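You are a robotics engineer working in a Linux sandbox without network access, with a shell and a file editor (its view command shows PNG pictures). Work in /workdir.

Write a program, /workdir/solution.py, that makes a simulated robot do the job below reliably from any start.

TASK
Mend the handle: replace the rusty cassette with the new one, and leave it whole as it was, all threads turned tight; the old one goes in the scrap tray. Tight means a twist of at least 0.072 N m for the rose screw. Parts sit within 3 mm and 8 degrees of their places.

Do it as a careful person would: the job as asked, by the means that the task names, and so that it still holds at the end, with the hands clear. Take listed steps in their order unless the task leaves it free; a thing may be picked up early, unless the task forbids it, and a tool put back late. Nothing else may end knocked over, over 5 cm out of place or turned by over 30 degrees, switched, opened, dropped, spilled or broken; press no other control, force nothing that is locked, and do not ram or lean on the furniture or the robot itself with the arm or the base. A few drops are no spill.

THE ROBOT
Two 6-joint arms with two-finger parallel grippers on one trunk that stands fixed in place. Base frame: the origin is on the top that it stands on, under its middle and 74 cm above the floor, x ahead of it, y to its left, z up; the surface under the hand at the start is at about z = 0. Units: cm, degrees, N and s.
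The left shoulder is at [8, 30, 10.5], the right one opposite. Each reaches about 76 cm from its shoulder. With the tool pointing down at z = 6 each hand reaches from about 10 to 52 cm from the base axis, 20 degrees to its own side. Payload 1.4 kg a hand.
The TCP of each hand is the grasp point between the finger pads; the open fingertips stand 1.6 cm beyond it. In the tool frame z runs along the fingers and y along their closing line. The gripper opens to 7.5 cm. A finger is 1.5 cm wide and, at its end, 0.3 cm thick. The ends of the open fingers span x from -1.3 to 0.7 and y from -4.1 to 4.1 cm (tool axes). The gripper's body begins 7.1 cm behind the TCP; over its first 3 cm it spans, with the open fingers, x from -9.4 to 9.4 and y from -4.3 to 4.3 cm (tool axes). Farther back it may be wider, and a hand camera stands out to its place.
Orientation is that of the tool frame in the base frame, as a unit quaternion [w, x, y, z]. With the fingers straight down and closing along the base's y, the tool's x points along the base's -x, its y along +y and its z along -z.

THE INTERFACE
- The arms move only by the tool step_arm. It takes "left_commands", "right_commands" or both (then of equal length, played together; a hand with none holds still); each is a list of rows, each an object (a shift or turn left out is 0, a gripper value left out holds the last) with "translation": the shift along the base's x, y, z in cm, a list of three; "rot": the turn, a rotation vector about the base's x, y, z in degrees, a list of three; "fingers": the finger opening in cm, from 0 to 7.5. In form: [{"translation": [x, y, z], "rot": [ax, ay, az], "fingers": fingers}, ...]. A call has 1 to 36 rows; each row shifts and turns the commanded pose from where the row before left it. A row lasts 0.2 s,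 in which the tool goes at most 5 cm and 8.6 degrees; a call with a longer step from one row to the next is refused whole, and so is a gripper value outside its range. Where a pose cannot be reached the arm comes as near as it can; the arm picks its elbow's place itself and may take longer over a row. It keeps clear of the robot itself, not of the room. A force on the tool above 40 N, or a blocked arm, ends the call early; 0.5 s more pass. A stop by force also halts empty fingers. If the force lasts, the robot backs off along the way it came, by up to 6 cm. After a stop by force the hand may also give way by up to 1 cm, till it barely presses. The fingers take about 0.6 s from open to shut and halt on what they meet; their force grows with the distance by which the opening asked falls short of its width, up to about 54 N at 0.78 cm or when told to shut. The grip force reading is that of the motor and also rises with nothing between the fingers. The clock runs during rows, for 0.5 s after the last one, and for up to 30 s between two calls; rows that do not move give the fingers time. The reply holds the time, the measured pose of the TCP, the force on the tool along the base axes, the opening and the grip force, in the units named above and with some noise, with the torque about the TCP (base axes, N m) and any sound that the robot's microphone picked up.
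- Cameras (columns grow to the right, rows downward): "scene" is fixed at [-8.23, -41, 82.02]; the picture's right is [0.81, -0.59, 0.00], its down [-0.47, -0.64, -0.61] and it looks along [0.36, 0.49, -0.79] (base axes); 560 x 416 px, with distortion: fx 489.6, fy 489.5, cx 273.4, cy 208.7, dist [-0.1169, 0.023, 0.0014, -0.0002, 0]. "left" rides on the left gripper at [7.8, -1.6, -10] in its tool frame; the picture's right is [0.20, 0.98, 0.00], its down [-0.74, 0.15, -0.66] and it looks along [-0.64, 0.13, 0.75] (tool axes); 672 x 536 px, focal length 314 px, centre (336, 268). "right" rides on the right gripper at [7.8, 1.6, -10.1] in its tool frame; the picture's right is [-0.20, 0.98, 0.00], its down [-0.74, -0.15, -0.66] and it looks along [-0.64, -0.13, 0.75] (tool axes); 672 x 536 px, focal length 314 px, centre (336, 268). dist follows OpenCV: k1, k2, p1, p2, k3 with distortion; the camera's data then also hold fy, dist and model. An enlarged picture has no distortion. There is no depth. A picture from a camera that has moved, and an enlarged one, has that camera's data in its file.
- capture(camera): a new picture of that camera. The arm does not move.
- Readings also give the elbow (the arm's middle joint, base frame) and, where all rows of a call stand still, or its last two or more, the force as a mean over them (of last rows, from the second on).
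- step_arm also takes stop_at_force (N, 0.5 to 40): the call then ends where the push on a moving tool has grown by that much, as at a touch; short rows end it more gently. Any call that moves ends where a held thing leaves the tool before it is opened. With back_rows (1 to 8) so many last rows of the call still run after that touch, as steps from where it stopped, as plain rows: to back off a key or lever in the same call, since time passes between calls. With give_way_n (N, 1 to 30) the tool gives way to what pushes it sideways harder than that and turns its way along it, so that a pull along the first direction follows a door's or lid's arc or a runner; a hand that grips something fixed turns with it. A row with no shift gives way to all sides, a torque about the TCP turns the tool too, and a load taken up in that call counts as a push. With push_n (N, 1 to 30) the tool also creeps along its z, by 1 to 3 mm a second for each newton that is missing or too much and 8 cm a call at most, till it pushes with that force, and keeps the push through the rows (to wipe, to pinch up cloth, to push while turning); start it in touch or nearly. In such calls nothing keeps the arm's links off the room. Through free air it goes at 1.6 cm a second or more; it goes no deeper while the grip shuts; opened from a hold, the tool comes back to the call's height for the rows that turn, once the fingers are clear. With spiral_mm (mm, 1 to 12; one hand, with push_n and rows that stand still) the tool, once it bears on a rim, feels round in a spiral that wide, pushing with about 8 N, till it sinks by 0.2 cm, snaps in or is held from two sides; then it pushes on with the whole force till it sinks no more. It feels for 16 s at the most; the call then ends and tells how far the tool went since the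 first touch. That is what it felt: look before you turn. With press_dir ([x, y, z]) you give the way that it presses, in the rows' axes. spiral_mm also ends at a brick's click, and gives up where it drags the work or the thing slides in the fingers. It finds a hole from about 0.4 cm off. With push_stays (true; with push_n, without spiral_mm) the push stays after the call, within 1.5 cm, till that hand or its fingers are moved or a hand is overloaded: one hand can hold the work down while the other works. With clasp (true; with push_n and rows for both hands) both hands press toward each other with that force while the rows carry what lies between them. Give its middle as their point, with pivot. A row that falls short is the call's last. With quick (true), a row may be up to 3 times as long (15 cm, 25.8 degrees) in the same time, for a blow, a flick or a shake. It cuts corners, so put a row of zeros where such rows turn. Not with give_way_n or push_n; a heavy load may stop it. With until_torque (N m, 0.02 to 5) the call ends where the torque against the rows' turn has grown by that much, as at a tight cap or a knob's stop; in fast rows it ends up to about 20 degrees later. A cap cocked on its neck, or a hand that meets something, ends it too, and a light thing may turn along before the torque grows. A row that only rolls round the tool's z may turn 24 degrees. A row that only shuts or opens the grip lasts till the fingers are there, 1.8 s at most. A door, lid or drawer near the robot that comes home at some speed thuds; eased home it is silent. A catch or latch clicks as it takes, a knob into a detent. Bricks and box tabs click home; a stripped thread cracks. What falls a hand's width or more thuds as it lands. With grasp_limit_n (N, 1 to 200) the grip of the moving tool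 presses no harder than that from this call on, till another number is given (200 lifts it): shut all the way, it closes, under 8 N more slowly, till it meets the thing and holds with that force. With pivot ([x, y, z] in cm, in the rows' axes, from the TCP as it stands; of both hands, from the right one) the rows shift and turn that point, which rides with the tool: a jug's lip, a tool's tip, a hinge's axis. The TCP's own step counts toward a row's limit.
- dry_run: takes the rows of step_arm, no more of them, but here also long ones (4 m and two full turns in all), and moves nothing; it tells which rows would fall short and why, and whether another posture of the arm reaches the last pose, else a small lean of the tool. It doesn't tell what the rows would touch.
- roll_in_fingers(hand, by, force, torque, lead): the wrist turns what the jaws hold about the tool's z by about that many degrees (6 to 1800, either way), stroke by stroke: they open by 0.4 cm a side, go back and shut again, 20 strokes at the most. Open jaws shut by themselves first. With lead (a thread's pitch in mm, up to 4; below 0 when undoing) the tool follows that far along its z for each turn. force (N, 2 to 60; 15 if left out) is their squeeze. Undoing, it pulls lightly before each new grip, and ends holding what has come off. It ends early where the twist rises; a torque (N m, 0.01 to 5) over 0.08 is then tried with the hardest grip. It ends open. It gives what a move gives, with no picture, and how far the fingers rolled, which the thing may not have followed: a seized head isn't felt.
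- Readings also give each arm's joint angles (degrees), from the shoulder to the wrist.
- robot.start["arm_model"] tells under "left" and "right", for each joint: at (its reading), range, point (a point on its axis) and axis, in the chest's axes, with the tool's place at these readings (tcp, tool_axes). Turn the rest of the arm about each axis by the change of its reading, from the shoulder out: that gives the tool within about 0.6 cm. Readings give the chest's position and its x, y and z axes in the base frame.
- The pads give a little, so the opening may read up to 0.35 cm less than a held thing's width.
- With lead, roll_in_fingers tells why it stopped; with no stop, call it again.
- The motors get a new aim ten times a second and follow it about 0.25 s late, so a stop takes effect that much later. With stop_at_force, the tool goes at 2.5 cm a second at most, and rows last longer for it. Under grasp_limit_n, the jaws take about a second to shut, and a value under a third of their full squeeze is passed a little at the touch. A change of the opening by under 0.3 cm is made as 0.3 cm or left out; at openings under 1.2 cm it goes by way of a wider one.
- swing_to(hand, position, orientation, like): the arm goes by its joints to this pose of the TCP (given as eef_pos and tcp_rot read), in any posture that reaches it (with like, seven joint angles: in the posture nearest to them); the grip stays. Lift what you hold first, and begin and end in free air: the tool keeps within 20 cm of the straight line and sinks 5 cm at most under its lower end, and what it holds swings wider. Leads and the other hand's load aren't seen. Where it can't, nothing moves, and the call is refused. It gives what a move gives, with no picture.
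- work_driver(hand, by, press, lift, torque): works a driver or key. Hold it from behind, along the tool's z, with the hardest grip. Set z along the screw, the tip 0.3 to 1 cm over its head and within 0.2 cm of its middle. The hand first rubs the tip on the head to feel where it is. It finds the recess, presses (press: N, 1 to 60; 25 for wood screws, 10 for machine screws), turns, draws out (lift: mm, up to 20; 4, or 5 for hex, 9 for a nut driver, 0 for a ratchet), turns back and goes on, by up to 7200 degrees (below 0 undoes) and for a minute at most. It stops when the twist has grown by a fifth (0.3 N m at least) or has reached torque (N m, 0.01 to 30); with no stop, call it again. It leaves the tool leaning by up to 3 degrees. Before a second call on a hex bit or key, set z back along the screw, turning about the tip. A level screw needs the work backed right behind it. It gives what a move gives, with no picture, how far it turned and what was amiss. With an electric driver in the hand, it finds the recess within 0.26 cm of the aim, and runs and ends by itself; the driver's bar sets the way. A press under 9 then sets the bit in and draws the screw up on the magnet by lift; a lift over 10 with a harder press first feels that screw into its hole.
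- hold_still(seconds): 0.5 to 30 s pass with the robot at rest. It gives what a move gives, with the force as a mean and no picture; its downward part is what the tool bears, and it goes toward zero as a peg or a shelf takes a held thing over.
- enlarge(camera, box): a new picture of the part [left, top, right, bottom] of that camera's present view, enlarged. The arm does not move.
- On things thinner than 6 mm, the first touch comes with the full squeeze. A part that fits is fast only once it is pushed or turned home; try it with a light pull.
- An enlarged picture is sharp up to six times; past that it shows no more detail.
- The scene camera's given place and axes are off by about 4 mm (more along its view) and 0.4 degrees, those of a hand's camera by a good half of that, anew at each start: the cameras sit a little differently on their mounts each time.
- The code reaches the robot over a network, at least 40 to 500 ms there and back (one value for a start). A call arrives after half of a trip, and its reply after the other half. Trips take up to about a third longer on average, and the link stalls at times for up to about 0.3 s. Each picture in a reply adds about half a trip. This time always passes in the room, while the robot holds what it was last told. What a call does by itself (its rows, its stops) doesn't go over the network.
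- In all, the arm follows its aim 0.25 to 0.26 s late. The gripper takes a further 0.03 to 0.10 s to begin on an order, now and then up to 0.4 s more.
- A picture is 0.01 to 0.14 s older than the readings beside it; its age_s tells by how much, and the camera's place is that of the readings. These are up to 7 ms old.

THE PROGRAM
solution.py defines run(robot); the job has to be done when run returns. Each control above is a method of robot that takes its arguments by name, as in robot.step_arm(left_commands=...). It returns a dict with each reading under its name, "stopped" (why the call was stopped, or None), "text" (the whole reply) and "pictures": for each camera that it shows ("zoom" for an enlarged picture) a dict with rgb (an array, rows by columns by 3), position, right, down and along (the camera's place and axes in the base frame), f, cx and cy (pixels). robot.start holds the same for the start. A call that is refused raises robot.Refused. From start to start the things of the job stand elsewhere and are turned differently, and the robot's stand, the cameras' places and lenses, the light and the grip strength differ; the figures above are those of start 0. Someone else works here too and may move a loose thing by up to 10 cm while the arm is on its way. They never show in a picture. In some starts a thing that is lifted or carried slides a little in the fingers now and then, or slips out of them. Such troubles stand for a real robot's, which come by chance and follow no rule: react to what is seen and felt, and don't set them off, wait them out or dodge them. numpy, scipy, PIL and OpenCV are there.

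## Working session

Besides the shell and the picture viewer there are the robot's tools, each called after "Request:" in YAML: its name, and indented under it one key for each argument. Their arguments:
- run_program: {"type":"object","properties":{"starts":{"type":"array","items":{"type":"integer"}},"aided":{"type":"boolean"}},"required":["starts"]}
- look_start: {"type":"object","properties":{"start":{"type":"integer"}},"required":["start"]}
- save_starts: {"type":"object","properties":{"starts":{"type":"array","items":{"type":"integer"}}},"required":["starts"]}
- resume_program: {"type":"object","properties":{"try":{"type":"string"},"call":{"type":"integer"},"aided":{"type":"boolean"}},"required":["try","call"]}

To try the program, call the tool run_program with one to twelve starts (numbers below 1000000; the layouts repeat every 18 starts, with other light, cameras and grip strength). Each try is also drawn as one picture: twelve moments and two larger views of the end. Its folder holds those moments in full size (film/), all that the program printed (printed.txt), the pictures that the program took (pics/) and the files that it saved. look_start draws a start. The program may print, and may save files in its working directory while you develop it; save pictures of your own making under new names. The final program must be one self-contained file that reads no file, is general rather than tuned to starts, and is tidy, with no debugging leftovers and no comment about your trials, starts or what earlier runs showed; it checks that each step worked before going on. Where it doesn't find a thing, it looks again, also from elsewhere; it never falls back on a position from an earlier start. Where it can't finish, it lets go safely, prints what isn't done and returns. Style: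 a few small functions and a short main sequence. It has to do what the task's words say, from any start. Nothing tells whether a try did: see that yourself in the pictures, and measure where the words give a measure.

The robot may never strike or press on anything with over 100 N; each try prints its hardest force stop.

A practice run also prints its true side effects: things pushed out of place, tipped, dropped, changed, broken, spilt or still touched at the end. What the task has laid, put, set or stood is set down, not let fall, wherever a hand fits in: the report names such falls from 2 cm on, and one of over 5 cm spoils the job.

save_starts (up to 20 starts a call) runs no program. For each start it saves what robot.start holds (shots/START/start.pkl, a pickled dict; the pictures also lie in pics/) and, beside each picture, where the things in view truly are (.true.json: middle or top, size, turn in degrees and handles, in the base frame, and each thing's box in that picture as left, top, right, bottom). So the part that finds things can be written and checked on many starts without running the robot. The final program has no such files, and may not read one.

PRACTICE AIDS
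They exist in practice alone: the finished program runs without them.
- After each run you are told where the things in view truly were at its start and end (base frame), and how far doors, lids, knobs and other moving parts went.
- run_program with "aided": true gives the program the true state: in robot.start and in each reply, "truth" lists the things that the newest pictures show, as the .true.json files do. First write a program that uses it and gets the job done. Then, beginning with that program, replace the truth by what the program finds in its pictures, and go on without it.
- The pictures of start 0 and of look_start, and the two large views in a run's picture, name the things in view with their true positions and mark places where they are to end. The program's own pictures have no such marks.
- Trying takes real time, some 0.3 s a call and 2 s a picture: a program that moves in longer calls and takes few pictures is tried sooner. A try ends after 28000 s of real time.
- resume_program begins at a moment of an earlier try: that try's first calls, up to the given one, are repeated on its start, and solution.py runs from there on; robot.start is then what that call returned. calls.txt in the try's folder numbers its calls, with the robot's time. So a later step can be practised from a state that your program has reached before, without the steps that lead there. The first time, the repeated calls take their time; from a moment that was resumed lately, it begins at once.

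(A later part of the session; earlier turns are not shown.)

Request:
resume_program:
  try: "022_start5"
  call: 254
  aided: true

```text
start 5: the program ran to its end; ended at 556 s after 49 calls; force stops 0; side effects: handle plate is still touched; picture: runs/023_start5/film.png
truly, at the start (base frame, cm): new cassette middle [19.7, -23.1, 0.5], turned -162.0 degrees; rose cover middle [33.0, -7.5, 4.8], turned -90.0 degrees; door lever middle [33.0, -2.6, 8.1], turned -90.0 degrees; handle scrap top [46.1, 24.4, 0.4], turned -105.0 degrees; scrap tray middle [46.1, 24.4, 1.1], turned -105.0 degrees; door handle leaflet middle [65.0, -11.7, 13.3], turned -97.0 degrees
truly, at the end (base frame, cm): new cassette middle [33.1, -7.4, 4.0], turned -90.0 degrees; rose plate middle [33.0, -7.5, 5.8], turned -90.0 degrees; rose screw middle [33.2, -5.7, 5.0], turned 120.0 degrees; rose screw middle [32.7, -9.4, 5.7], turned 59.0 degrees; rose cover middle [29.1, -0.5, 4.8], turned -90.0 degrees; door lever middle [38.4, -10.4, 2.8], turned -90.0 degrees; rusty cassette middle [46.1, 24.6, 0.9], turned -45.0 degrees; handle scrap top [46.1, 24.4, 0.4], turned -105.0 degrees; scrap tray middle [46.1, 24.4, 1.1], turned -105.0 degrees; cross screwdriver middle [20.1, 12.4, 1.5], turned -58.0 degrees; door handle leaflet middle [65.0, -11.7, 13.3], turned -97.0 degrees
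    [([0.0, 0.0, 4.0], 0, 3.5, -85.0), ([0.0, 0.0, 4.9], 0, 4.5, -90.0), ([0.1, 1.8, 4.9], 16, 3.3), ([-0.1, -1.9, 4.9], 18, 3.3)] [-0.1  0.3 -0.9]
up             [([0.0, 0.0, 4.0], 0, 3.5, -86.0), ([0.0, 0.0, 6.1], 0, 5.7, -91.0), ([0.2, 1.8, 5.5], 2, 4.0), ([-0.2, -1.8, 5.5], 4, 4.0)] [-0.4  1.1 -0.7]
touching       [([0.0, 0.0, 4.0], 0, 3.5, -86.0), ([0.0, 0.0, 5.8], 0, 5.4, -91.0), ([0.1, 1.8, 5.1], 2, 3.7), ([-0.2, -1.8, 5.2], 5, 3.7)] [ 0.7  0.6 -0.1]
down           [([0.0, 0.0, 4.0], 0, 3.5, -86.0), ([0.0, 0.0, 5.1], 1, 4.7, -91.0), ([0.0, 1.8, 4.9], 18, 3.4), ([0.0, -1.8, 4.7], 0, 3.3)] [ 1.3  0.3 -1.2]
up             [([0.0, 0.0, 4.0], 0, 3.5, -86.0), ([0.0, 0.0, 6.1], 0, 5.7, -91.0), ([-0.1, 1.8, 5.5], 0, 4.0), ([0.0, -1.8, 5.4], 0, 4.0)] [ 1.5  0.4 -1. ]
touching       [([0.0, 0.0, 4.0], 0, 3.5, -86.0), ([0.0, 0.0, 5.8], 1, 5.4, -91.0), ([-0.1, 1.8, 5.2], 1, 3.7), ([0.0, -1.8, 5.2], 1, 3.7)] [ 0.3  0.8 -0.7]
down           [([0.0, 0.0, 4.0], 0, 3.5, -85.0), ([0.0, 0.0, 5.2], 2, 4.7, -91.0), ([0.0, 1.8, 4.7], 0, 3.3), ([0.0, -1.8, 4.7], 0, 3.3)] [ 0.   0.1 -1.2]
up             [([0.0, 0.0, 4.0], 0, 3.5, -85.0), ([0.0, 0.0, 5.9], 1, 5.4, -91.0), ([0.0, 1.8, 5.2], 1, 3.8), ([0.0, -1.8, 5.2], 1, 3.8)] [-0.1  0.2 -1.9]
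touching       [([0.0, 0.0, 4.0], 0, 3.5, -85.0), ([0.0, 0.0, 5.7], 1, 5.2, -91.0), ([0.0, 1.8, 5.1], 1, 3.6), ([0.0, -1.8, 5.0], 1, 3.6)] [ 1.2  0.5 -0.7]
down           [([0.1, 0.1, 4.0], 1, 3.5, -90.0), ([0.0, 0.0, 5.6], 9, 4.7, -90.0), ([-0.1, 1.8, 4.8], 3, 3.3), ([-0.3, -2.0, 5.5], 32, 4.0)] [0.8 3.1 9.5]
yaw 2          [([0.1, 0.1, 4.0], 1, 3.5, -90.0), ([0.0, 0.0, 5.7], 9, 4.7, -90.0), ([-0.1, 1.8, 4.9], 4, 3.4), ([-0.3, -2.0, 5.5], 32, 4.0)] [0.4 2.  7.1]
yaw 4          [([0.1, 0.1, 4.0], 1, 3.5, -90.0), ([0.0, 0.0, 5.7], 8, 4.8, -90.0), ([0.0, 1.7, 4.9], 6, 3.4), ([-0.3, -2.0, 5.6], 32, 4.1)] [0.5 0.7 8.1]
yaw 0          [([0.1, 0.1, 4.0], 0, 3.5, -90.0), ([0.0, 0.0, 5.8], 8, 4.9, -90.0), ([0.2, 1.8, 4.9], 6, 3.4), ([-0.3, -2.0, 5.6], 32, 4.1)] [ 3.2  2.8 10. ]
yaw -2         [([0.1, 0.1, 4.0], 0, 3.5, -90.0), ([0.0, 0.0, 5.8], 8, 4.9, -90.0), ([0.2, 1.8, 5.0], 6, 3.5), ([-0.3, -2.0, 5.6], 32, 4.1)] [ 1.7  1.6 10.9]
yaw -4         [([0.1, 0.1, 4.0], 0, 3.5, -90.0), ([0.0, 0.0, 5.8], 8, 4.9, -90.0), ([0.2, 1.8, 5.0], 6, 3.5), ([-0.3, -1.9, 5.7], 31, 4.1)] [-0.3 -0.1  9.5]
yaw 0          [([0.1, 0.1, 4.0], 0, 3.5, -90.0), ([0.0, 0.0, 5.8], 8, 5.0, -90.0), ([0.2, 1.8, 5.0], 5, 3.5), ([-0.3, -1.9, 5.7], 31, 4.1)] [-0.3  0.6  9.9]
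```

```bash
cd /workdir; cat runs/023_start5/printed.txt
```

```text
=== STEP 9 bring after call 254 t 508.6
PLAN plate right yaw 15 -> 15 lean 0 [0.  0.  4.5] 508.6 call 254
   door right 3 of 3 1.5 [ 0.08 -0.08  0.02] [ 0.03 -0.14 -0.1 ]
   locate plate [4.  6.9 3.5] 0 (array([4. , 6.9, 3.5]), 0) [([37.0, -0.6, 3.9], -90.0, 0)]
   gripped 4.86 [-0.12 -0.18  0.73] [-0.06  0.02  0.03]
   lifted 4.86 [-0.1 -1.7 -0.6] [-0.06 -0.01  0.08]
   door right 4 of 4 1.0 [-0.01  0.05 -0.04] [-0.01 -0.06  0.09]
   held plate [0.11 0.05 9.09] 0 0 (array([0. , 0. , 9.2]), 0) [([33.0, -7.5, 9.6], -90.0, 0)]
   lowered [-0.1  0.3 -0.9] [-0.02  0.04 -0.04] [ 0.33 -0.08 -0.07]
down           [([0.0, 0.0, 4.0], 0, 3.5, -85.0), ([0.0, 0.0, 4.9], 0, 4.5, -90.0), ([0.1, 1.8, 4.9], 16, 3.3), ([-0.1, -1.9, 4.9], 18, 3.3)] [-0.1  0.3 -0.9]
up             [([0.0, 0.0, 4.0], 0, 3.5, -86.0), ([0.0, 0.0, 6.1], 0, 5.7, -91.0), ([0.2, 1.8, 5.5], 2, 4.0), ([-0.2, -1.8, 5.5], 4, 4.0)] [-0.4  1.1 -0.7]
touching       [([0.0, 0.0, 4.0], 0, 3.5, -86.0), ([0.0, 0.0, 5.8], 0, 5.4, -91.0), ([0.1, 1.8, 5.1], 2, 3.7), ([-0.2, -1.8, 5.2], 5, 3.7)] [ 0.7  0.6 -0.1]
down           [([0.0, 0.0, 4.0], 0, 3.5, -86.0), ([0.0, 0.0, 5.1], 1, 4.7, -91.0), ([0.0, 1.8, 4.9], 18, 3.4), ([0.0, -1.8, 4.7], 0, 3.3)] [ 1.3  0.3 -1.2]
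up             [([0.0, 0.0, 4.0], 0, 3.5, -86.0), ([0.0, 0.0, 6.1], 0, 5.7, -91.0), ([-0.1, 1.8, 5.5], 0, 4.0), ([0.0, -1.8, 5.4], 0, 4.0)] [ 1.5  0.4 -1. ]
touching       [([0.0, 0.0, 4.0], 0, 3.5, -86.0), ([0.0, 0.0, 5.8], 1, 5.4, -91.0), ([-0.1, 1.8, 5.2], 1, 3.7), ([0.0, -1.8, 5.2], 1, 3.7)] [ 0.3  0.8 -0.7]
down           [([0.0, 0.0, 4.0], 0, 3.5, -85.0), ([0.0, 0.0, 5.2], 2, 4.7, -91.0), ([0.0, 1.8, 4.7], 0, 3.3), ([0.0, -1.8, 4.7], 0, 3.3)] [ 0.   0.1 -1.2]
up             [([0.0, 0.0, 4.0], 0, 3.5, -85.0), ([0.0, 0.0, 5.9], 1, 5.4, -91.0), ([0.0, 1.8, 5.2], 1, 3.8), ([0.0, -1.8, 5.2], 1, 3.8)] [-0.1  0.2 -1.9]
touching       [([0.0, 0.0, 4.0], 0, 3.5, -85.0), ([0.0, 0.0, 5.7], 1, 5.2, -91.0), ([0.0, 1.8, 5.1], 1, 3.6), ([0.0, -1.8, 5.0], 1, 3.6)] [ 1.2  0.5 -0.7]
down           [([0.1, 0.1, 4.0], 1, 3.5, -90.0), ([0.0, 0.0, 5.6], 9, 4.7, -90.0), ([-0.1, 1.8, 4.8], 3, 3.3), ([-0.3, -2.0, 5.5], 32, 4.0)] [0.8 3.1 9.5]
yaw 2          [([0.1, 0.1, 4.0], 1, 3.5, -90.0), ([0.0, 0.0, 5.7], 9, 4.7, -90.0), ([-0.1, 1.8, 4.9], 4, 3.4), ([-0.3, -2.0, 5.5], 32, 4.0)] [0.4 2.  7.1]
yaw 4          [([0.1, 0.1, 4.0], 1, 3.5, -90.0), ([0.0, 0.0, 5.7], 8, 4.8, -90.0), ([0.0, 1.7, 4.9], 6, 3.4), ([-0.3, -2.0, 5.6], 32, 4.1)] [0.5 0.7 8.1]
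yaw 0          [([0.1, 0.1, 4.0], 0, 3.5, -90.0), ([0.0, 0.0, 5.8], 8, 4.9, -90.0), ([0.2, 1.8, 4.9], 6, 3.4), ([-0.3, -2.0, 5.6], 32, 4.1)] [ 3.2  2.8 10. ]
yaw -2         [([0.1, 0.1, 4.0], 0, 3.5, -90.0), ([0.0, 0.0, 5.8], 8, 4.9, -90.0), ([0.2, 1.8, 5.0], 6, 3.5), ([-0.3, -2.0, 5.6], 32, 4.1)] [ 1.7  1.6 10.9]
yaw -4         [([0.1, 0.1, 4.0], 0, 3.5, -90.0), ([0.0, 0.0, 5.8], 8, 4.9, -90.0), ([0.2, 1.8, 5.0], 6, 3.5), ([-0.3, -1.9, 5.7], 31, 4.1)] [-0.3 -0.1  9.5]
yaw 0          [([0.1, 0.1, 4.0], 0, 3.5, -90.0), ([0.0, 0.0, 5.8], 8, 5.0, -90.0), ([0.2, 1.8, 5.0], 5, 3.5), ([-0.3, -1.9, 5.7], 31, 4.1)] [-0.3  0.6  9.9]
```

```bash
cd /workdir && ls && wc -l src/* && cat build.sh
```

```text
__pycache__
arm.py
build.sh
cal1.py
cal2.py
cal3.py
dv.py
exp1.py
exp2.py
exp3.py
exp4.py
exp5.py
exp6.py
exp7.py
exp8.py
fake.py
ff.sh
kin.py
lib.py
mk.sh
mont.py
off.py
pics
r.py
runs
shots
solution.py
src
start0
stub.py
t.py
tmp
vis.py
x1.py
  105 src/1_geo.py
  152 src/2_see.py
  250 src/3_hand.py
  335 src/4_job.py
   61 src/dev.py
  903 total
if [ "$1" = final ]; then cat src/[1-4]_*.py | grep -v '#DEV$' > solution.py; else cat src/[1-4]_*.py src/dev.py $@ > solution.py; fi
python3 -m py_compile solution.py
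```

```bash
cd /workdir && cat src/1_geo.py src/2_see.py
```

```text
"""Replace the rusty spring cassette of a door handle.

Lever and cover are pulled off, the screws are undone with the fingertips and travel in the rose
plate, the cassettes are swapped, and all is put back. Units are cm, degrees and N. Poses are 4x4
matrices in the door's frame: the base's axes, with the origin on the table under the spindle.
"""
from dataclasses import dataclass
from itertools import groupby

import cv2
import numpy as np
from numpy.linalg import inv, norm
from scipy import ndimage
from scipy.optimize import least_squares
from scipy.spatial.transform import Rotation

DOOR_TOP, PLATE_TOP, SPINDLE_TOP = 3.5, 5.3, 8.5
DOOR = np.array([[-7, -6, DOOR_TOP], [7, -6, DOOR_TOP], [7, 15, DOOR_TOP], [-7, 15, DOOR_TOP]])
SCREWS = (1.8, -1.8)        # their places along y
TIP = 1.6                   # from the TCP to the fingertips
TIGHT = 0.072               # N m


class Failed(Exception):
    """A step did not work."""


# ---------------------------------------------------------------- geometry

def rot(vector):
    return cv2.Rodrigues(np.radians(np.asarray(vector, float)))[0]


def rotvec(R):
    return np.degrees(cv2.Rodrigues(R)[0].ravel())


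def pose(p=(0, 0, 0), R=np.eye(3)):
    T = np.eye(4)
    T[:3, :3], T[:3, 3] = R, p
    return T


def flat(x, y, z, yaw=0):
    return pose([x, y, z], rot([0, 0, yaw]))


def nudge(x):
    return pose(x[:3], rot(x[3:6]))


def about(point, vector):
    R = rot(vector)
    return pose(point - R @ point, R)


def raised(T, dz):
    return pose([0, 0, dz]) @ T


def down(yaw, lean=0):
    """Fingers down, the camera looking toward yaw, and the fingers leaning that way."""
    return rot([0, 0, yaw]) @ rot([0, -lean, 0]) @ np.diag([-1.0, 1, -1])


def apply(T, points):
    return np.asarray(points, float) @ T[:3, :3].T + T[:3, 3]


def unit(v):
    return v / np.maximum(norm(v, axis=-1, keepdims=True), 1e-9)


def wrap(angle, period=360):
    return (angle + period / 2) % period - period / 2


def heading(v):
    return np.degrees(np.arctan2(v[1], v[0]))


def yaw_of(T):
    return heading(T[:, 1]) - 90


def tilt_of(T):
    return np.degrees(np.arccos(np.clip(T[2, 2], -1, 1)))


def grid(*axes):
    return np.stack(np.meshgrid(*axes, indexing="ij"), -1).reshape(-1, len(axes))


def circle(radius, z, y=0, count=48):
    """Points of a level circle, and its direction at each."""
    a = np.arange(count) * 2 * np.pi / count
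    return np.c_[radius * np.cos(a), y + radius * np.sin(a), z + 0 * a], np.c_[-np.sin(a), np.cos(a), 0 * a]


def outside(points, x0, x1, y0, y1):
    """How far the points lie outside a rectangle, seen from above."""
    x, y = points[..., 0], points[..., 1]
    return np.hypot(x - np.clip(x, x0, x1), y - np.clip(y, y0, y1))


# ---------------------------------------------------------------- pictures

class View:
    """A picture with its camera's pose T; log holds the colours' logarithms."""

    def __init__(self, picture):
        u, _, vt = np.linalg.svd(np.transpose([picture["right"], picture["down"], picture["along"]]))
        self.T = pose(picture["position"], u @ vt)
        self.f, self.centre = picture["f"], np.array([picture["cx"], picture["cy"]]) - .5
        rgb = np.ascontiguousarray(picture["rgb"])
        if picture.get("dist") is not None:
            K = np.array([[self.f, 0, self.centre[0]], [0, picture["fy"], self.centre[1]], [0, 0, 1]])
            rgb = cv2.undistort(rgb, K, np.array(picture["dist"], float))
        self.size = np.array(rgb.shape[1::-1])
        self.log = np.log(rgb.astype(np.float32) + 8)

    def project(self, points, camera=None):
        c = apply(inv(self.T if camera is None else camera), points)
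        return self.centre + self.f * c[..., :2] / np.maximum(c[..., 2:], .5)

    def rays(self, pixels):
        xy = (np.asarray(pixels, float) - self.centre) / self.f
        return np.concatenate([xy, np.ones_like(xy[..., :1])], -1)

    def hit(self, pixels, z, camera=None):
        """Where the pixels' rays meet the plane at height z."""
        T = self.T if camera is None else camera
        rays = self.rays(pixels) @ T[:3, :3].T
        return T[:3, 3] + rays * (z - T[2, 3]) / rays[..., 2:]

    def shows(self, pixels, margin=3):
        return np.all((pixels > margin) & (pixels < self.size - 1 - margin), axis=-1)

    def scale(self, point):
        """Pixels a cm at the point."""
        return self.f / max(apply(inv(self.T), point)[2], 1)

    def blurred(self, sigma):
        return cv2.GaussianBlur(self.log, (0, 0), sigma)


def sample(image, pixels):
    pixels = pixels.astype(np.float32)
    return cv2.remap(image, pixels[..., 0], pixels[..., 1], cv2.INTER_LINEAR, borderMode=cv2.BORDER_REPLICATE)


def placed(points, places):
    """The points at each of the places (x, y, yaw)."""
    turned = (points[:, 0] + 1j * points[:, 1]) * np.exp(1j * np.radians(places[:, 2:]))
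    return np.stack([turned.real + places[:, :1], turned.imag + places[:, 1:2], 0 * turned.real + points[:, 2]], -1)


def mean_at(view, image, points, places, unseen):
    """For each place, the image's mean over the points."""
    pixels = view.project(placed(points, places))
    return np.where(view.shows(pixels), sample(image, pixels), unseen).mean(1)


def match_door(view, places):
    """The place that best shows a white slab with a dark brown handle on it and none round it."""
    image = view.blurred(1)
    pale, light = image[..., 2] - image[..., 0], image[..., 1]
    bright = light > np.percentile(light, 60) - .7
    wood, white = np.percentile(pale[bright], [20, 97])
    slab = np.clip((pale - wood) / (white - wood) * 3 - 1, 0, 1).astype(np.float32) * bright
    brown = (~bright & (pale < (wood + white) / 2)).astype(np.float32)
    table = (1 - slab) * np.where(bright, 1, .5).astype(np.float32)
    points = grid(np.arange(-8, 8.1, 2), np.linspace(-7, 16, 12), [DOOR_TOP])
    within = outside(points, -7, 7, -6, 15) == 0
    handle = np.r_[grid([-1.5, 0, 1.5], [-1.5, 0, 1.5], [6.1]), grid([0], np.arange(11), [9.8])]
    score = (mean_at(view, slab, points[within], places, .4) + mean_at(view, table, points[~within], places, .5)
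             + .7 * mean_at(view, brown, handle, places, .2))
    x, y, yaw = places[score.argmax()]
    return flat(x, y, 0, yaw)


def door_edges(view, reach):
    """The edges of the door's top, each as (number, two rays through it, its doubt in pixels)."""
    image = view.blurred(.8)
    pixels = view.project(grid(np.linspace(-5, 5, 15), np.linspace(-4, 13, 21), [DOOR_TOP]))
    pixels = pixels[view.shows(pixels)]
    if len(pixels) < 10:
        return []
    colours = sample(image, pixels[None])[0]
    white = np.median(colours[colours[:, 2] >= np.percentile(colours[:, 2], 90) - .2], axis=0)
    edges = []
    for k in range(4):
        a, b = DOOR[k], DOOR[(k + 1) % 4]
        points = np.linspace(a, b, 100)[2:-2]
        points = points[view.shows(view.project(points), -reach / 2)]
        pixels = view.project(points)
        if len(points) < 12 or norm(pixels[-1] - pixels[0]) < 30:
            continue
        normal = unit(pixels[-1] - pixels[0])[::-1] * [1, -1]
        normal *= np.sign(normal @ (view.project(points[0] + np.cross(b - a, [0, 0, .01])) - pixels[0]))
        face = np.mean((view.project(points - [0, 0, DOOR_TOP]) - pixels) @ normal)
        found = white_edge(view, image, white, pixels[0], pixels[-1], normal, reach, face > 4)
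        if found is not None:
            edges.append((k, unit(view.rays(found)), .3 if face < 0 else 3 if face < 5 else .6))
    return edges


def white_edge(view, image, white, start, end, normal, reach, innermost):
    """Two pixels on the straight line near start-end at which the white ends, or None."""
    count = int(norm(end - start) / 3)
    base, offsets, each = np.linspace(start, end, count), np.arange(-reach - 6, reach + 7), np.arange(count)
    pixels = base[:, None] + offsets[:, None] * normal
    profile = sample(image, pixels)
    drop = -np.gradient(profile[..., 1:].mean(-1), axis=1)
    inner, outer = np.roll(profile, 3, 1), np.roll(profile, -4, 1)
    votes = (np.clip(drop / .03, 0, 1) * view.shows(pixels) * (outer[..., 0] > inner[..., 0] - .8)
             * (abs(inner[..., 2] - inner[..., 0] - white[2] + white[0]) < .13) * (inner[..., 2] > white[2] - .6))
    ends = grid(*[np.arange(2 * reach + 1) + 6] * 2)
    lines = np.rint(np.linspace(ends[:, 0], ends[:, 1], count).T).astype(int)
    score = (votes * (1 + drop))[each, lines].sum(1)
    best, rivals = score.argmax(), score * np.all(ends < ends[score.argmax()] - 3, axis=1)
    if innermost and rivals.max() > score[best] / 2:
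        best = rivals.argmax()
    near = lines[best][:, None] + np.arange(-2, 3)
    peak = near[each, drop[each[:, None], near].argmax(1)]
    before, at, after = (drop[each, peak + i] for i in (-1, 0, 1))
    offset = offsets[peak] + (before - after) / 2 / np.minimum(before - 2 * at + after, -1e-6)
    good = (votes[each, peak] > .4) & (at >= before) & (at >= after)
    for tolerance in (1.5, 1, .7, .7):
        if good.sum() < max(10, count / 6):
            return None
        line = np.polyfit(each[good], offset[good], 1)
        good &= abs(np.polyval(line, each) - offset) < tolerance
    along = each[good].mean() + each[good].std() * np.array([-1, 1])
    return start + np.outer(along / (count - 1), end - start) + np.outer(np.polyval(line, along), normal)


def edge_misfit(camera, edges):
    return np.concatenate([rays @ camera[:3, :3].T @ unit(np.cross(DOOR[k] - camera[:3, 3], DOOR[(k + 1) % 4] - DOOR[k]))
                           * 314 / doubt for k, rays, doubt in edges])


def fingertip(view):
    """The pixel of the near corner of the dark finger in an enlarged picture, or None."""
    red = view.blurred(1.5)[..., 0]
    finger, ground = np.percentile(red, [8, 60])
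    labels, _ = ndimage.label(red < .35 * finger + .65 * ground)
    if not labels[-1].any():
        return None
    rows, columns = np.nonzero(labels == np.bincount(labels[-1][labels[-1] > 0]).argmax())
    points = view.hit(np.c_[columns, rows], TIP, view.mount)
    front = points[:, 0].max()
    if not .3 < np.ptp(points[points[:, 0] > front - .4, 1]) < .65:
        return None
    return view.project([front, points[points[:, 0] > front - .06, 1].mean(), TIP], view.mount)
```

```bash
cd /workdir && cat src/3_hand.py
```

```text
# ---------------------------------------------------------------- the arms

JOINTS = [0, 1, 3, 4, 5, 6]
# How far the readings may be off: joints, camera mount, base, sag and wrist, which last, and the
# play of the tool's pose, which changes with the posture.
DOUBT = np.r_[1, .7, 1.2, 3, 3, 4, [.17] * 3, [.2] * 3, 1, 1, .7, .5, [.3] * 3, [.06] * 3, [.2] * 3]
MOUNT, PLAY = slice(6, 12), slice(19, 25)
TRAVEL = 13.6               # at this height of the TCP, hand and load clear everything


class Hand:
    """One arm, which learns from its camera how far its readings are from the truth."""

    def __init__(self, robot, side):
        self.robot, self.side = robot, side
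        model, chest = robot.start["arm_model"][side], np.array(robot.start["chest position"])
        self.axis, self.point, self.zero, self.range = (
            np.array(model[key])[JOINTS] for key in ("axis", "point", "at", "range"))
        self.point = self.point + chest
        axes = Rotation.from_matrix(np.transpose(model["tool_axes"])).as_matrix()
        self.rest = pose(model["tcp"] + chest, axes)
        self.origin = np.zeros(3)
        self.error, self.cov, self.learnt_at = np.zeros(len(DOUBT)), np.diag(DOUBT ** 2), np.zeros(6)
        self.heard = ""
        self.take(robot.start)
        self.aim = self.home = self.read
        self.wide = self.view(robot.start["pictures"][side])

    def take(self, reply):
        w, x, y, z = reply[self.side + "_tcp_rot"]
        self.read = pose(reply[self.side + "_eef_pos"], Rotation.from_quat([x, y, z, w]).as_matrix())
        self.q = np.array(reply[self.side + "_joint angles"])[JOINTS]
        self.width = reply[self.side + "_grip_width"]
        self.force = np.array(reply.get(self.side + "_mean force", reply[self.side + "_force"]))
        self.twist = reply[self.side + "_moment"][2]
        self.heard += str(reply.get("heard", ""))
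        self.reply = reply  #DEV

    def chain(self, q):
        """The tool's pose at these joint angles, and each joint's axis and place."""
        T, axes, points = np.eye(4), [], []
        for axis, point, turn in zip(self.axis, self.point, q - self.zero):
            axes.append(T[:3, :3] @ axis)
            points.append(apply(T, point))
            T = T @ about(point, axis * turn)
        return T @ self.rest, np.array(axes), np.array(points)

    def joints(self, read):
        """The joint angles for a pose, or None."""
        q, azimuth = self.zero.copy(), heading(read[:3, 3] - self.point[0])
        q[0], q[5] = azimuth * self.axis[0, 2], wrap(yaw_of(read) - azimuth) * self.axis[5, 2]
        for _ in range(12):
            T, axes, points = self.chain(q)
            miss = np.r_[read[:3, 3] - T[:3, 3], rotvec(read[:3, :3] @ T[:3, :3].T)]
            if abs(miss).max() < .01:
                return q
            J = np.r_[np.radians(np.cross(axes, T[:3, 3] - points)).T, axes.T]
            step = np.linalg.solve(J.T @ J + 1e-6 * np.eye(6), J.T @ miss)
            q = q + step * min(1, 25 / abs(step).max())
        return None

    def fading(self, q):
        keep = np.ones(len(DOUBT))
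        keep[PLAY] = np.exp(-norm((q - self.learnt_at) * [1, 1, 1, 1, 1, .2]) / 15)
        return keep

    def true(self, read, q, error=None):
        """Where the tool truly is when it reads so."""
        e = self.error * self.fading(q) if error is None else error
        _, axes, points = self.chain(q)
        turns = e[:6].copy()
        turns[1] += e[15] * (norm(points[3, :2] - points[0, :2]) / 35 - 1)
        T = pose(e[12:15] - self.origin)
        for axis, point, turn in zip(axes, points, turns):
            T = T @ about(point, axis * turn)
        T = T @ pose(e[16:19] @ [axes[4], np.cross(axes[5], axes[4]), axes[5]]) @ read
        return pose(T[:3, 3] + e[19:22], rot(e[22:25]) @ T[:3, :3])

    @property
    def tool(self):
        return self.true(self.read, self.q)

    @property
    def base(self):
        return self.point[0] - self.origin

    def order(self, goal):
        """The reading at which the tool truly is at the goal, and its joint angles or None."""
        read, q = pose(self.origin) @ goal, self.q
        for _ in range(2):
            read = read @ inv(self.true(read, q)) @ goal
            q = self.joints(read)
            if q is None:
                return read, None
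        return read @ inv(self.true(read, q)) @ goal, q

    def reaches(self, goal):
        q = self.order(goal)[1]
        return q is not None and q[2] > 20 and min((q - self.range[:, 0]).min(), (self.range[:, 1] - q).min()) > 2

    def effort(self, goal):
        """Grows with the reach and with the wrist's roll."""
        out = goal[:2, 3] - self.base[:2]
        return norm(out) / 2 + abs(wrap(yaw_of(goal) - heading(out))) / 15

    def within_reach(self, goal):
        """The goal, leant outward as far as the arm needs that."""
        x, y = unit(goal[:2, 3] - self.base[:2])
        for lean in range(0, 46, 3):
            leant = about(goal[:3, 3], [lean * y, -lean * x, 0]) @ goal
            if self.reaches(leant):
                return leant
        raise Failed(f"the {self.side} hand cannot reach {goal[:3, 3].round(1)}")

    def hover(self, T, height):
        return self.within_reach(raised(T, height - T[2, 3]))

    # ---- moving

    def step(self, rows, **options):
        """Plays rows while the other hand holds its pose. Tells whether they ran to the end."""
        for i in range(0, len(rows), 36):
            commands = {side + "_commands": [{}] * len(rows[i:i + 36]) for side in ("left", "right")}
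            commands[self.side + "_commands"] = rows[i:i + 36]
            reply = self.robot.step_arm(**commands, **options)
            self.take(reply)
            if reply["stopped"]:
                print("   stop:", reply["stopped"][:110], self.tool[:3, 3])  #DEV
                self.aim = self.read
                return False
        return True

    def rows(self, goals, speed=2.5, turn=8.4):
        """The rows that lead straight from goal to goal."""
        rows = []
        for goal in goals:
            read = self.order(goal)[0]
            rows += rows_between(self.aim, read, speed, turn)
            self.aim = read
        return rows

    def follow(self, goals, speed=2.5, **options):
        return self.step(self.rows(goals, speed) + [{}], **options)

    def travel(self, goal, fingers=None):
        """Up, across and down to the goal, leaning outward wherever the arm needs that."""
        goals = [self.within_reach(goal)]
        if norm((goal - self.tool)[:2, 3]) > 1.5 or abs(wrap(yaw_of(goal) - yaw_of(self.tool))) > 20:
            height = max(TRAVEL, goal[2, 3])
            a, b = (self.order(self.hover(T, height))[1] for T in (self.tool, goal))
            way = np.linspace(a, b, int(abs(b - a).max() / 24) + 2)
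            goals = [self.hover(self.true(self.chain(q)[0], q), height) for q in way] + goals
        rows = self.rows(goals, 3)
        if fingers is not None:
            rows[len(rows) // 2]["fingers"] = fingers
        if not self.step(rows + [{}]):
            raise Failed(f"the {self.side} hand was stopped on its way")

    def move(self, goal, **options):
        return self.follow([goal], **options)

    def settle(self, goal, within=.07):
        """In free air: takes out what the soft joints have left of the way to the goal."""
        read = self.order(goal)[0]
        rows = rows_between(self.aim, read)
        self.aim = read
        if norm(rows[0]["translation"]) > .03 or norm(rows[0]["rot"]) > .2:
            self.step(rows + [{}])
        for gain in (.9, .7, .6):
            shift, turn = read[:3, 3] - self.read[:3, 3], rotvec(read[:3, :3] @ self.read[:3, :3].T)
            if norm(shift) < within and norm(turn) < .7:
                break
            self.step(rows_between(pose(), nudge(gain * np.r_[shift, turn])) + [{}])

    def grip(self, opening):
        self.step([{"fingers": opening}, {}, {}])

    # ---- seeing

    def view(self, picture):
        view = View(picture)
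        view.mount = inv(self.read) @ view.T
        view.T = self.camera(view)
        return view

    def camera(self, view):
        return self.tool @ view.mount @ nudge(self.error[MOUNT])

    def look(self):
        self.wide = self.view(self.robot.capture(camera=self.side)["pictures"][self.side])
        return self.wide

    def zoom(self, point, span):
        """An enlarged picture of span cm round a point."""
        self.wide.T = self.camera(self.wide)
        size = self.wide.size
        half = size / 2 * np.clip(span * self.wide.scale(point) / size[1], 1 / 6, .9)
        middle = np.clip(self.wide.project(point), half, size - half)
        box = [int(round(edge)) for edge in np.r_[middle - half, middle + half]]
        return self.view(self.robot.enlarge(camera=self.side, box=box)["pictures"]["zoom"])

    def learn(self, view, misfit):
        """Kalman update of the arm's errors by misfit(tool, camera), unless that is implausible."""
        keep = self.fading(self.q)
        root = np.linalg.cholesky(self.cov * np.outer(keep, keep) + np.diag(DOUBT ** 2 * (1 - keep ** 2) + 1e-10))

        def residuals(z):
            error = self.error * keep + root @ z
            tool = self.true(self.read, self.q, error)
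            return np.r_[misfit(tool, tool @ view.mount @ nudge(error[MOUNT])), z]

        fit = least_squares(residuals, np.zeros(len(DOUBT)), method="lm", ftol=1e-3)
        self.cost = fit.cost  #DEV
        if fit.cost > 14:
            return False
        self.error, self.learnt_at = self.error * keep + root @ fit.x, self.q
        self.cov = root @ inv(fit.jac.T @ fit.jac) @ root.T
        view.T = self.camera(view)
        return True

    def sight_door(self, first=False):
        """Corrects the arm's errors by the door's edges. Tells whether enough of them were seen."""
        view = self.look()
        before = self.tool  #DEV
        if first:
            view.T = inv(match_door(view, grid(np.arange(-5, 5, .5), np.arange(-5, 5, .5), [-8, -4, 0, 4, 8]))) @ view.T
        edges = door_edges(view, 24 if first else 10)
        for kept in [edges] + [edges[:i] + edges[i + 1:] for i in range(len(edges))]:
            if len(kept) >= (3 if first else 2) and self.learn(view, lambda _, camera: edge_misfit(camera, kept)):
                print("   door", self.side, len(kept), "of", len(edges), round(self.cost, 1), self.tool[:3, 3] - before[:3, 3], rotvec(self.tool[:3, :3] @ before[:3, :3].T))  #DEV
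                return True
        print("   door NOT SEEN", self.side, len(edges)); dump("nodoor", self, view)  #DEV
        return False

    def sight_tip(self, side):
        """Corrects the camera's place on the hand by one fingertip."""
        corner = np.array([.57, side * (self.width / 2 + .15), TIP])
        view = self.zoom(apply(self.tool, corner), 0)
        pixel = fingertip(view)
        dump("tip", self, view)  #DEV
        return pixel is not None and self.learn(
            view, lambda tool, camera: (view.project(apply(tool, corner), camera) - pixel) / 2.5)


def rows_between(a, b, longest=4.5, widest=8.4):
    shift, turn = b[:3, 3] - a[:3, 3], rotvec(b[:3, :3] @ a[:3, :3].T)
    count = int(max(norm(shift) / longest, norm(turn) / widest)) + 1
    return [{"translation": (shift / count).tolist(), "rot": (turn / count).tolist()} for _ in range(count)]
```

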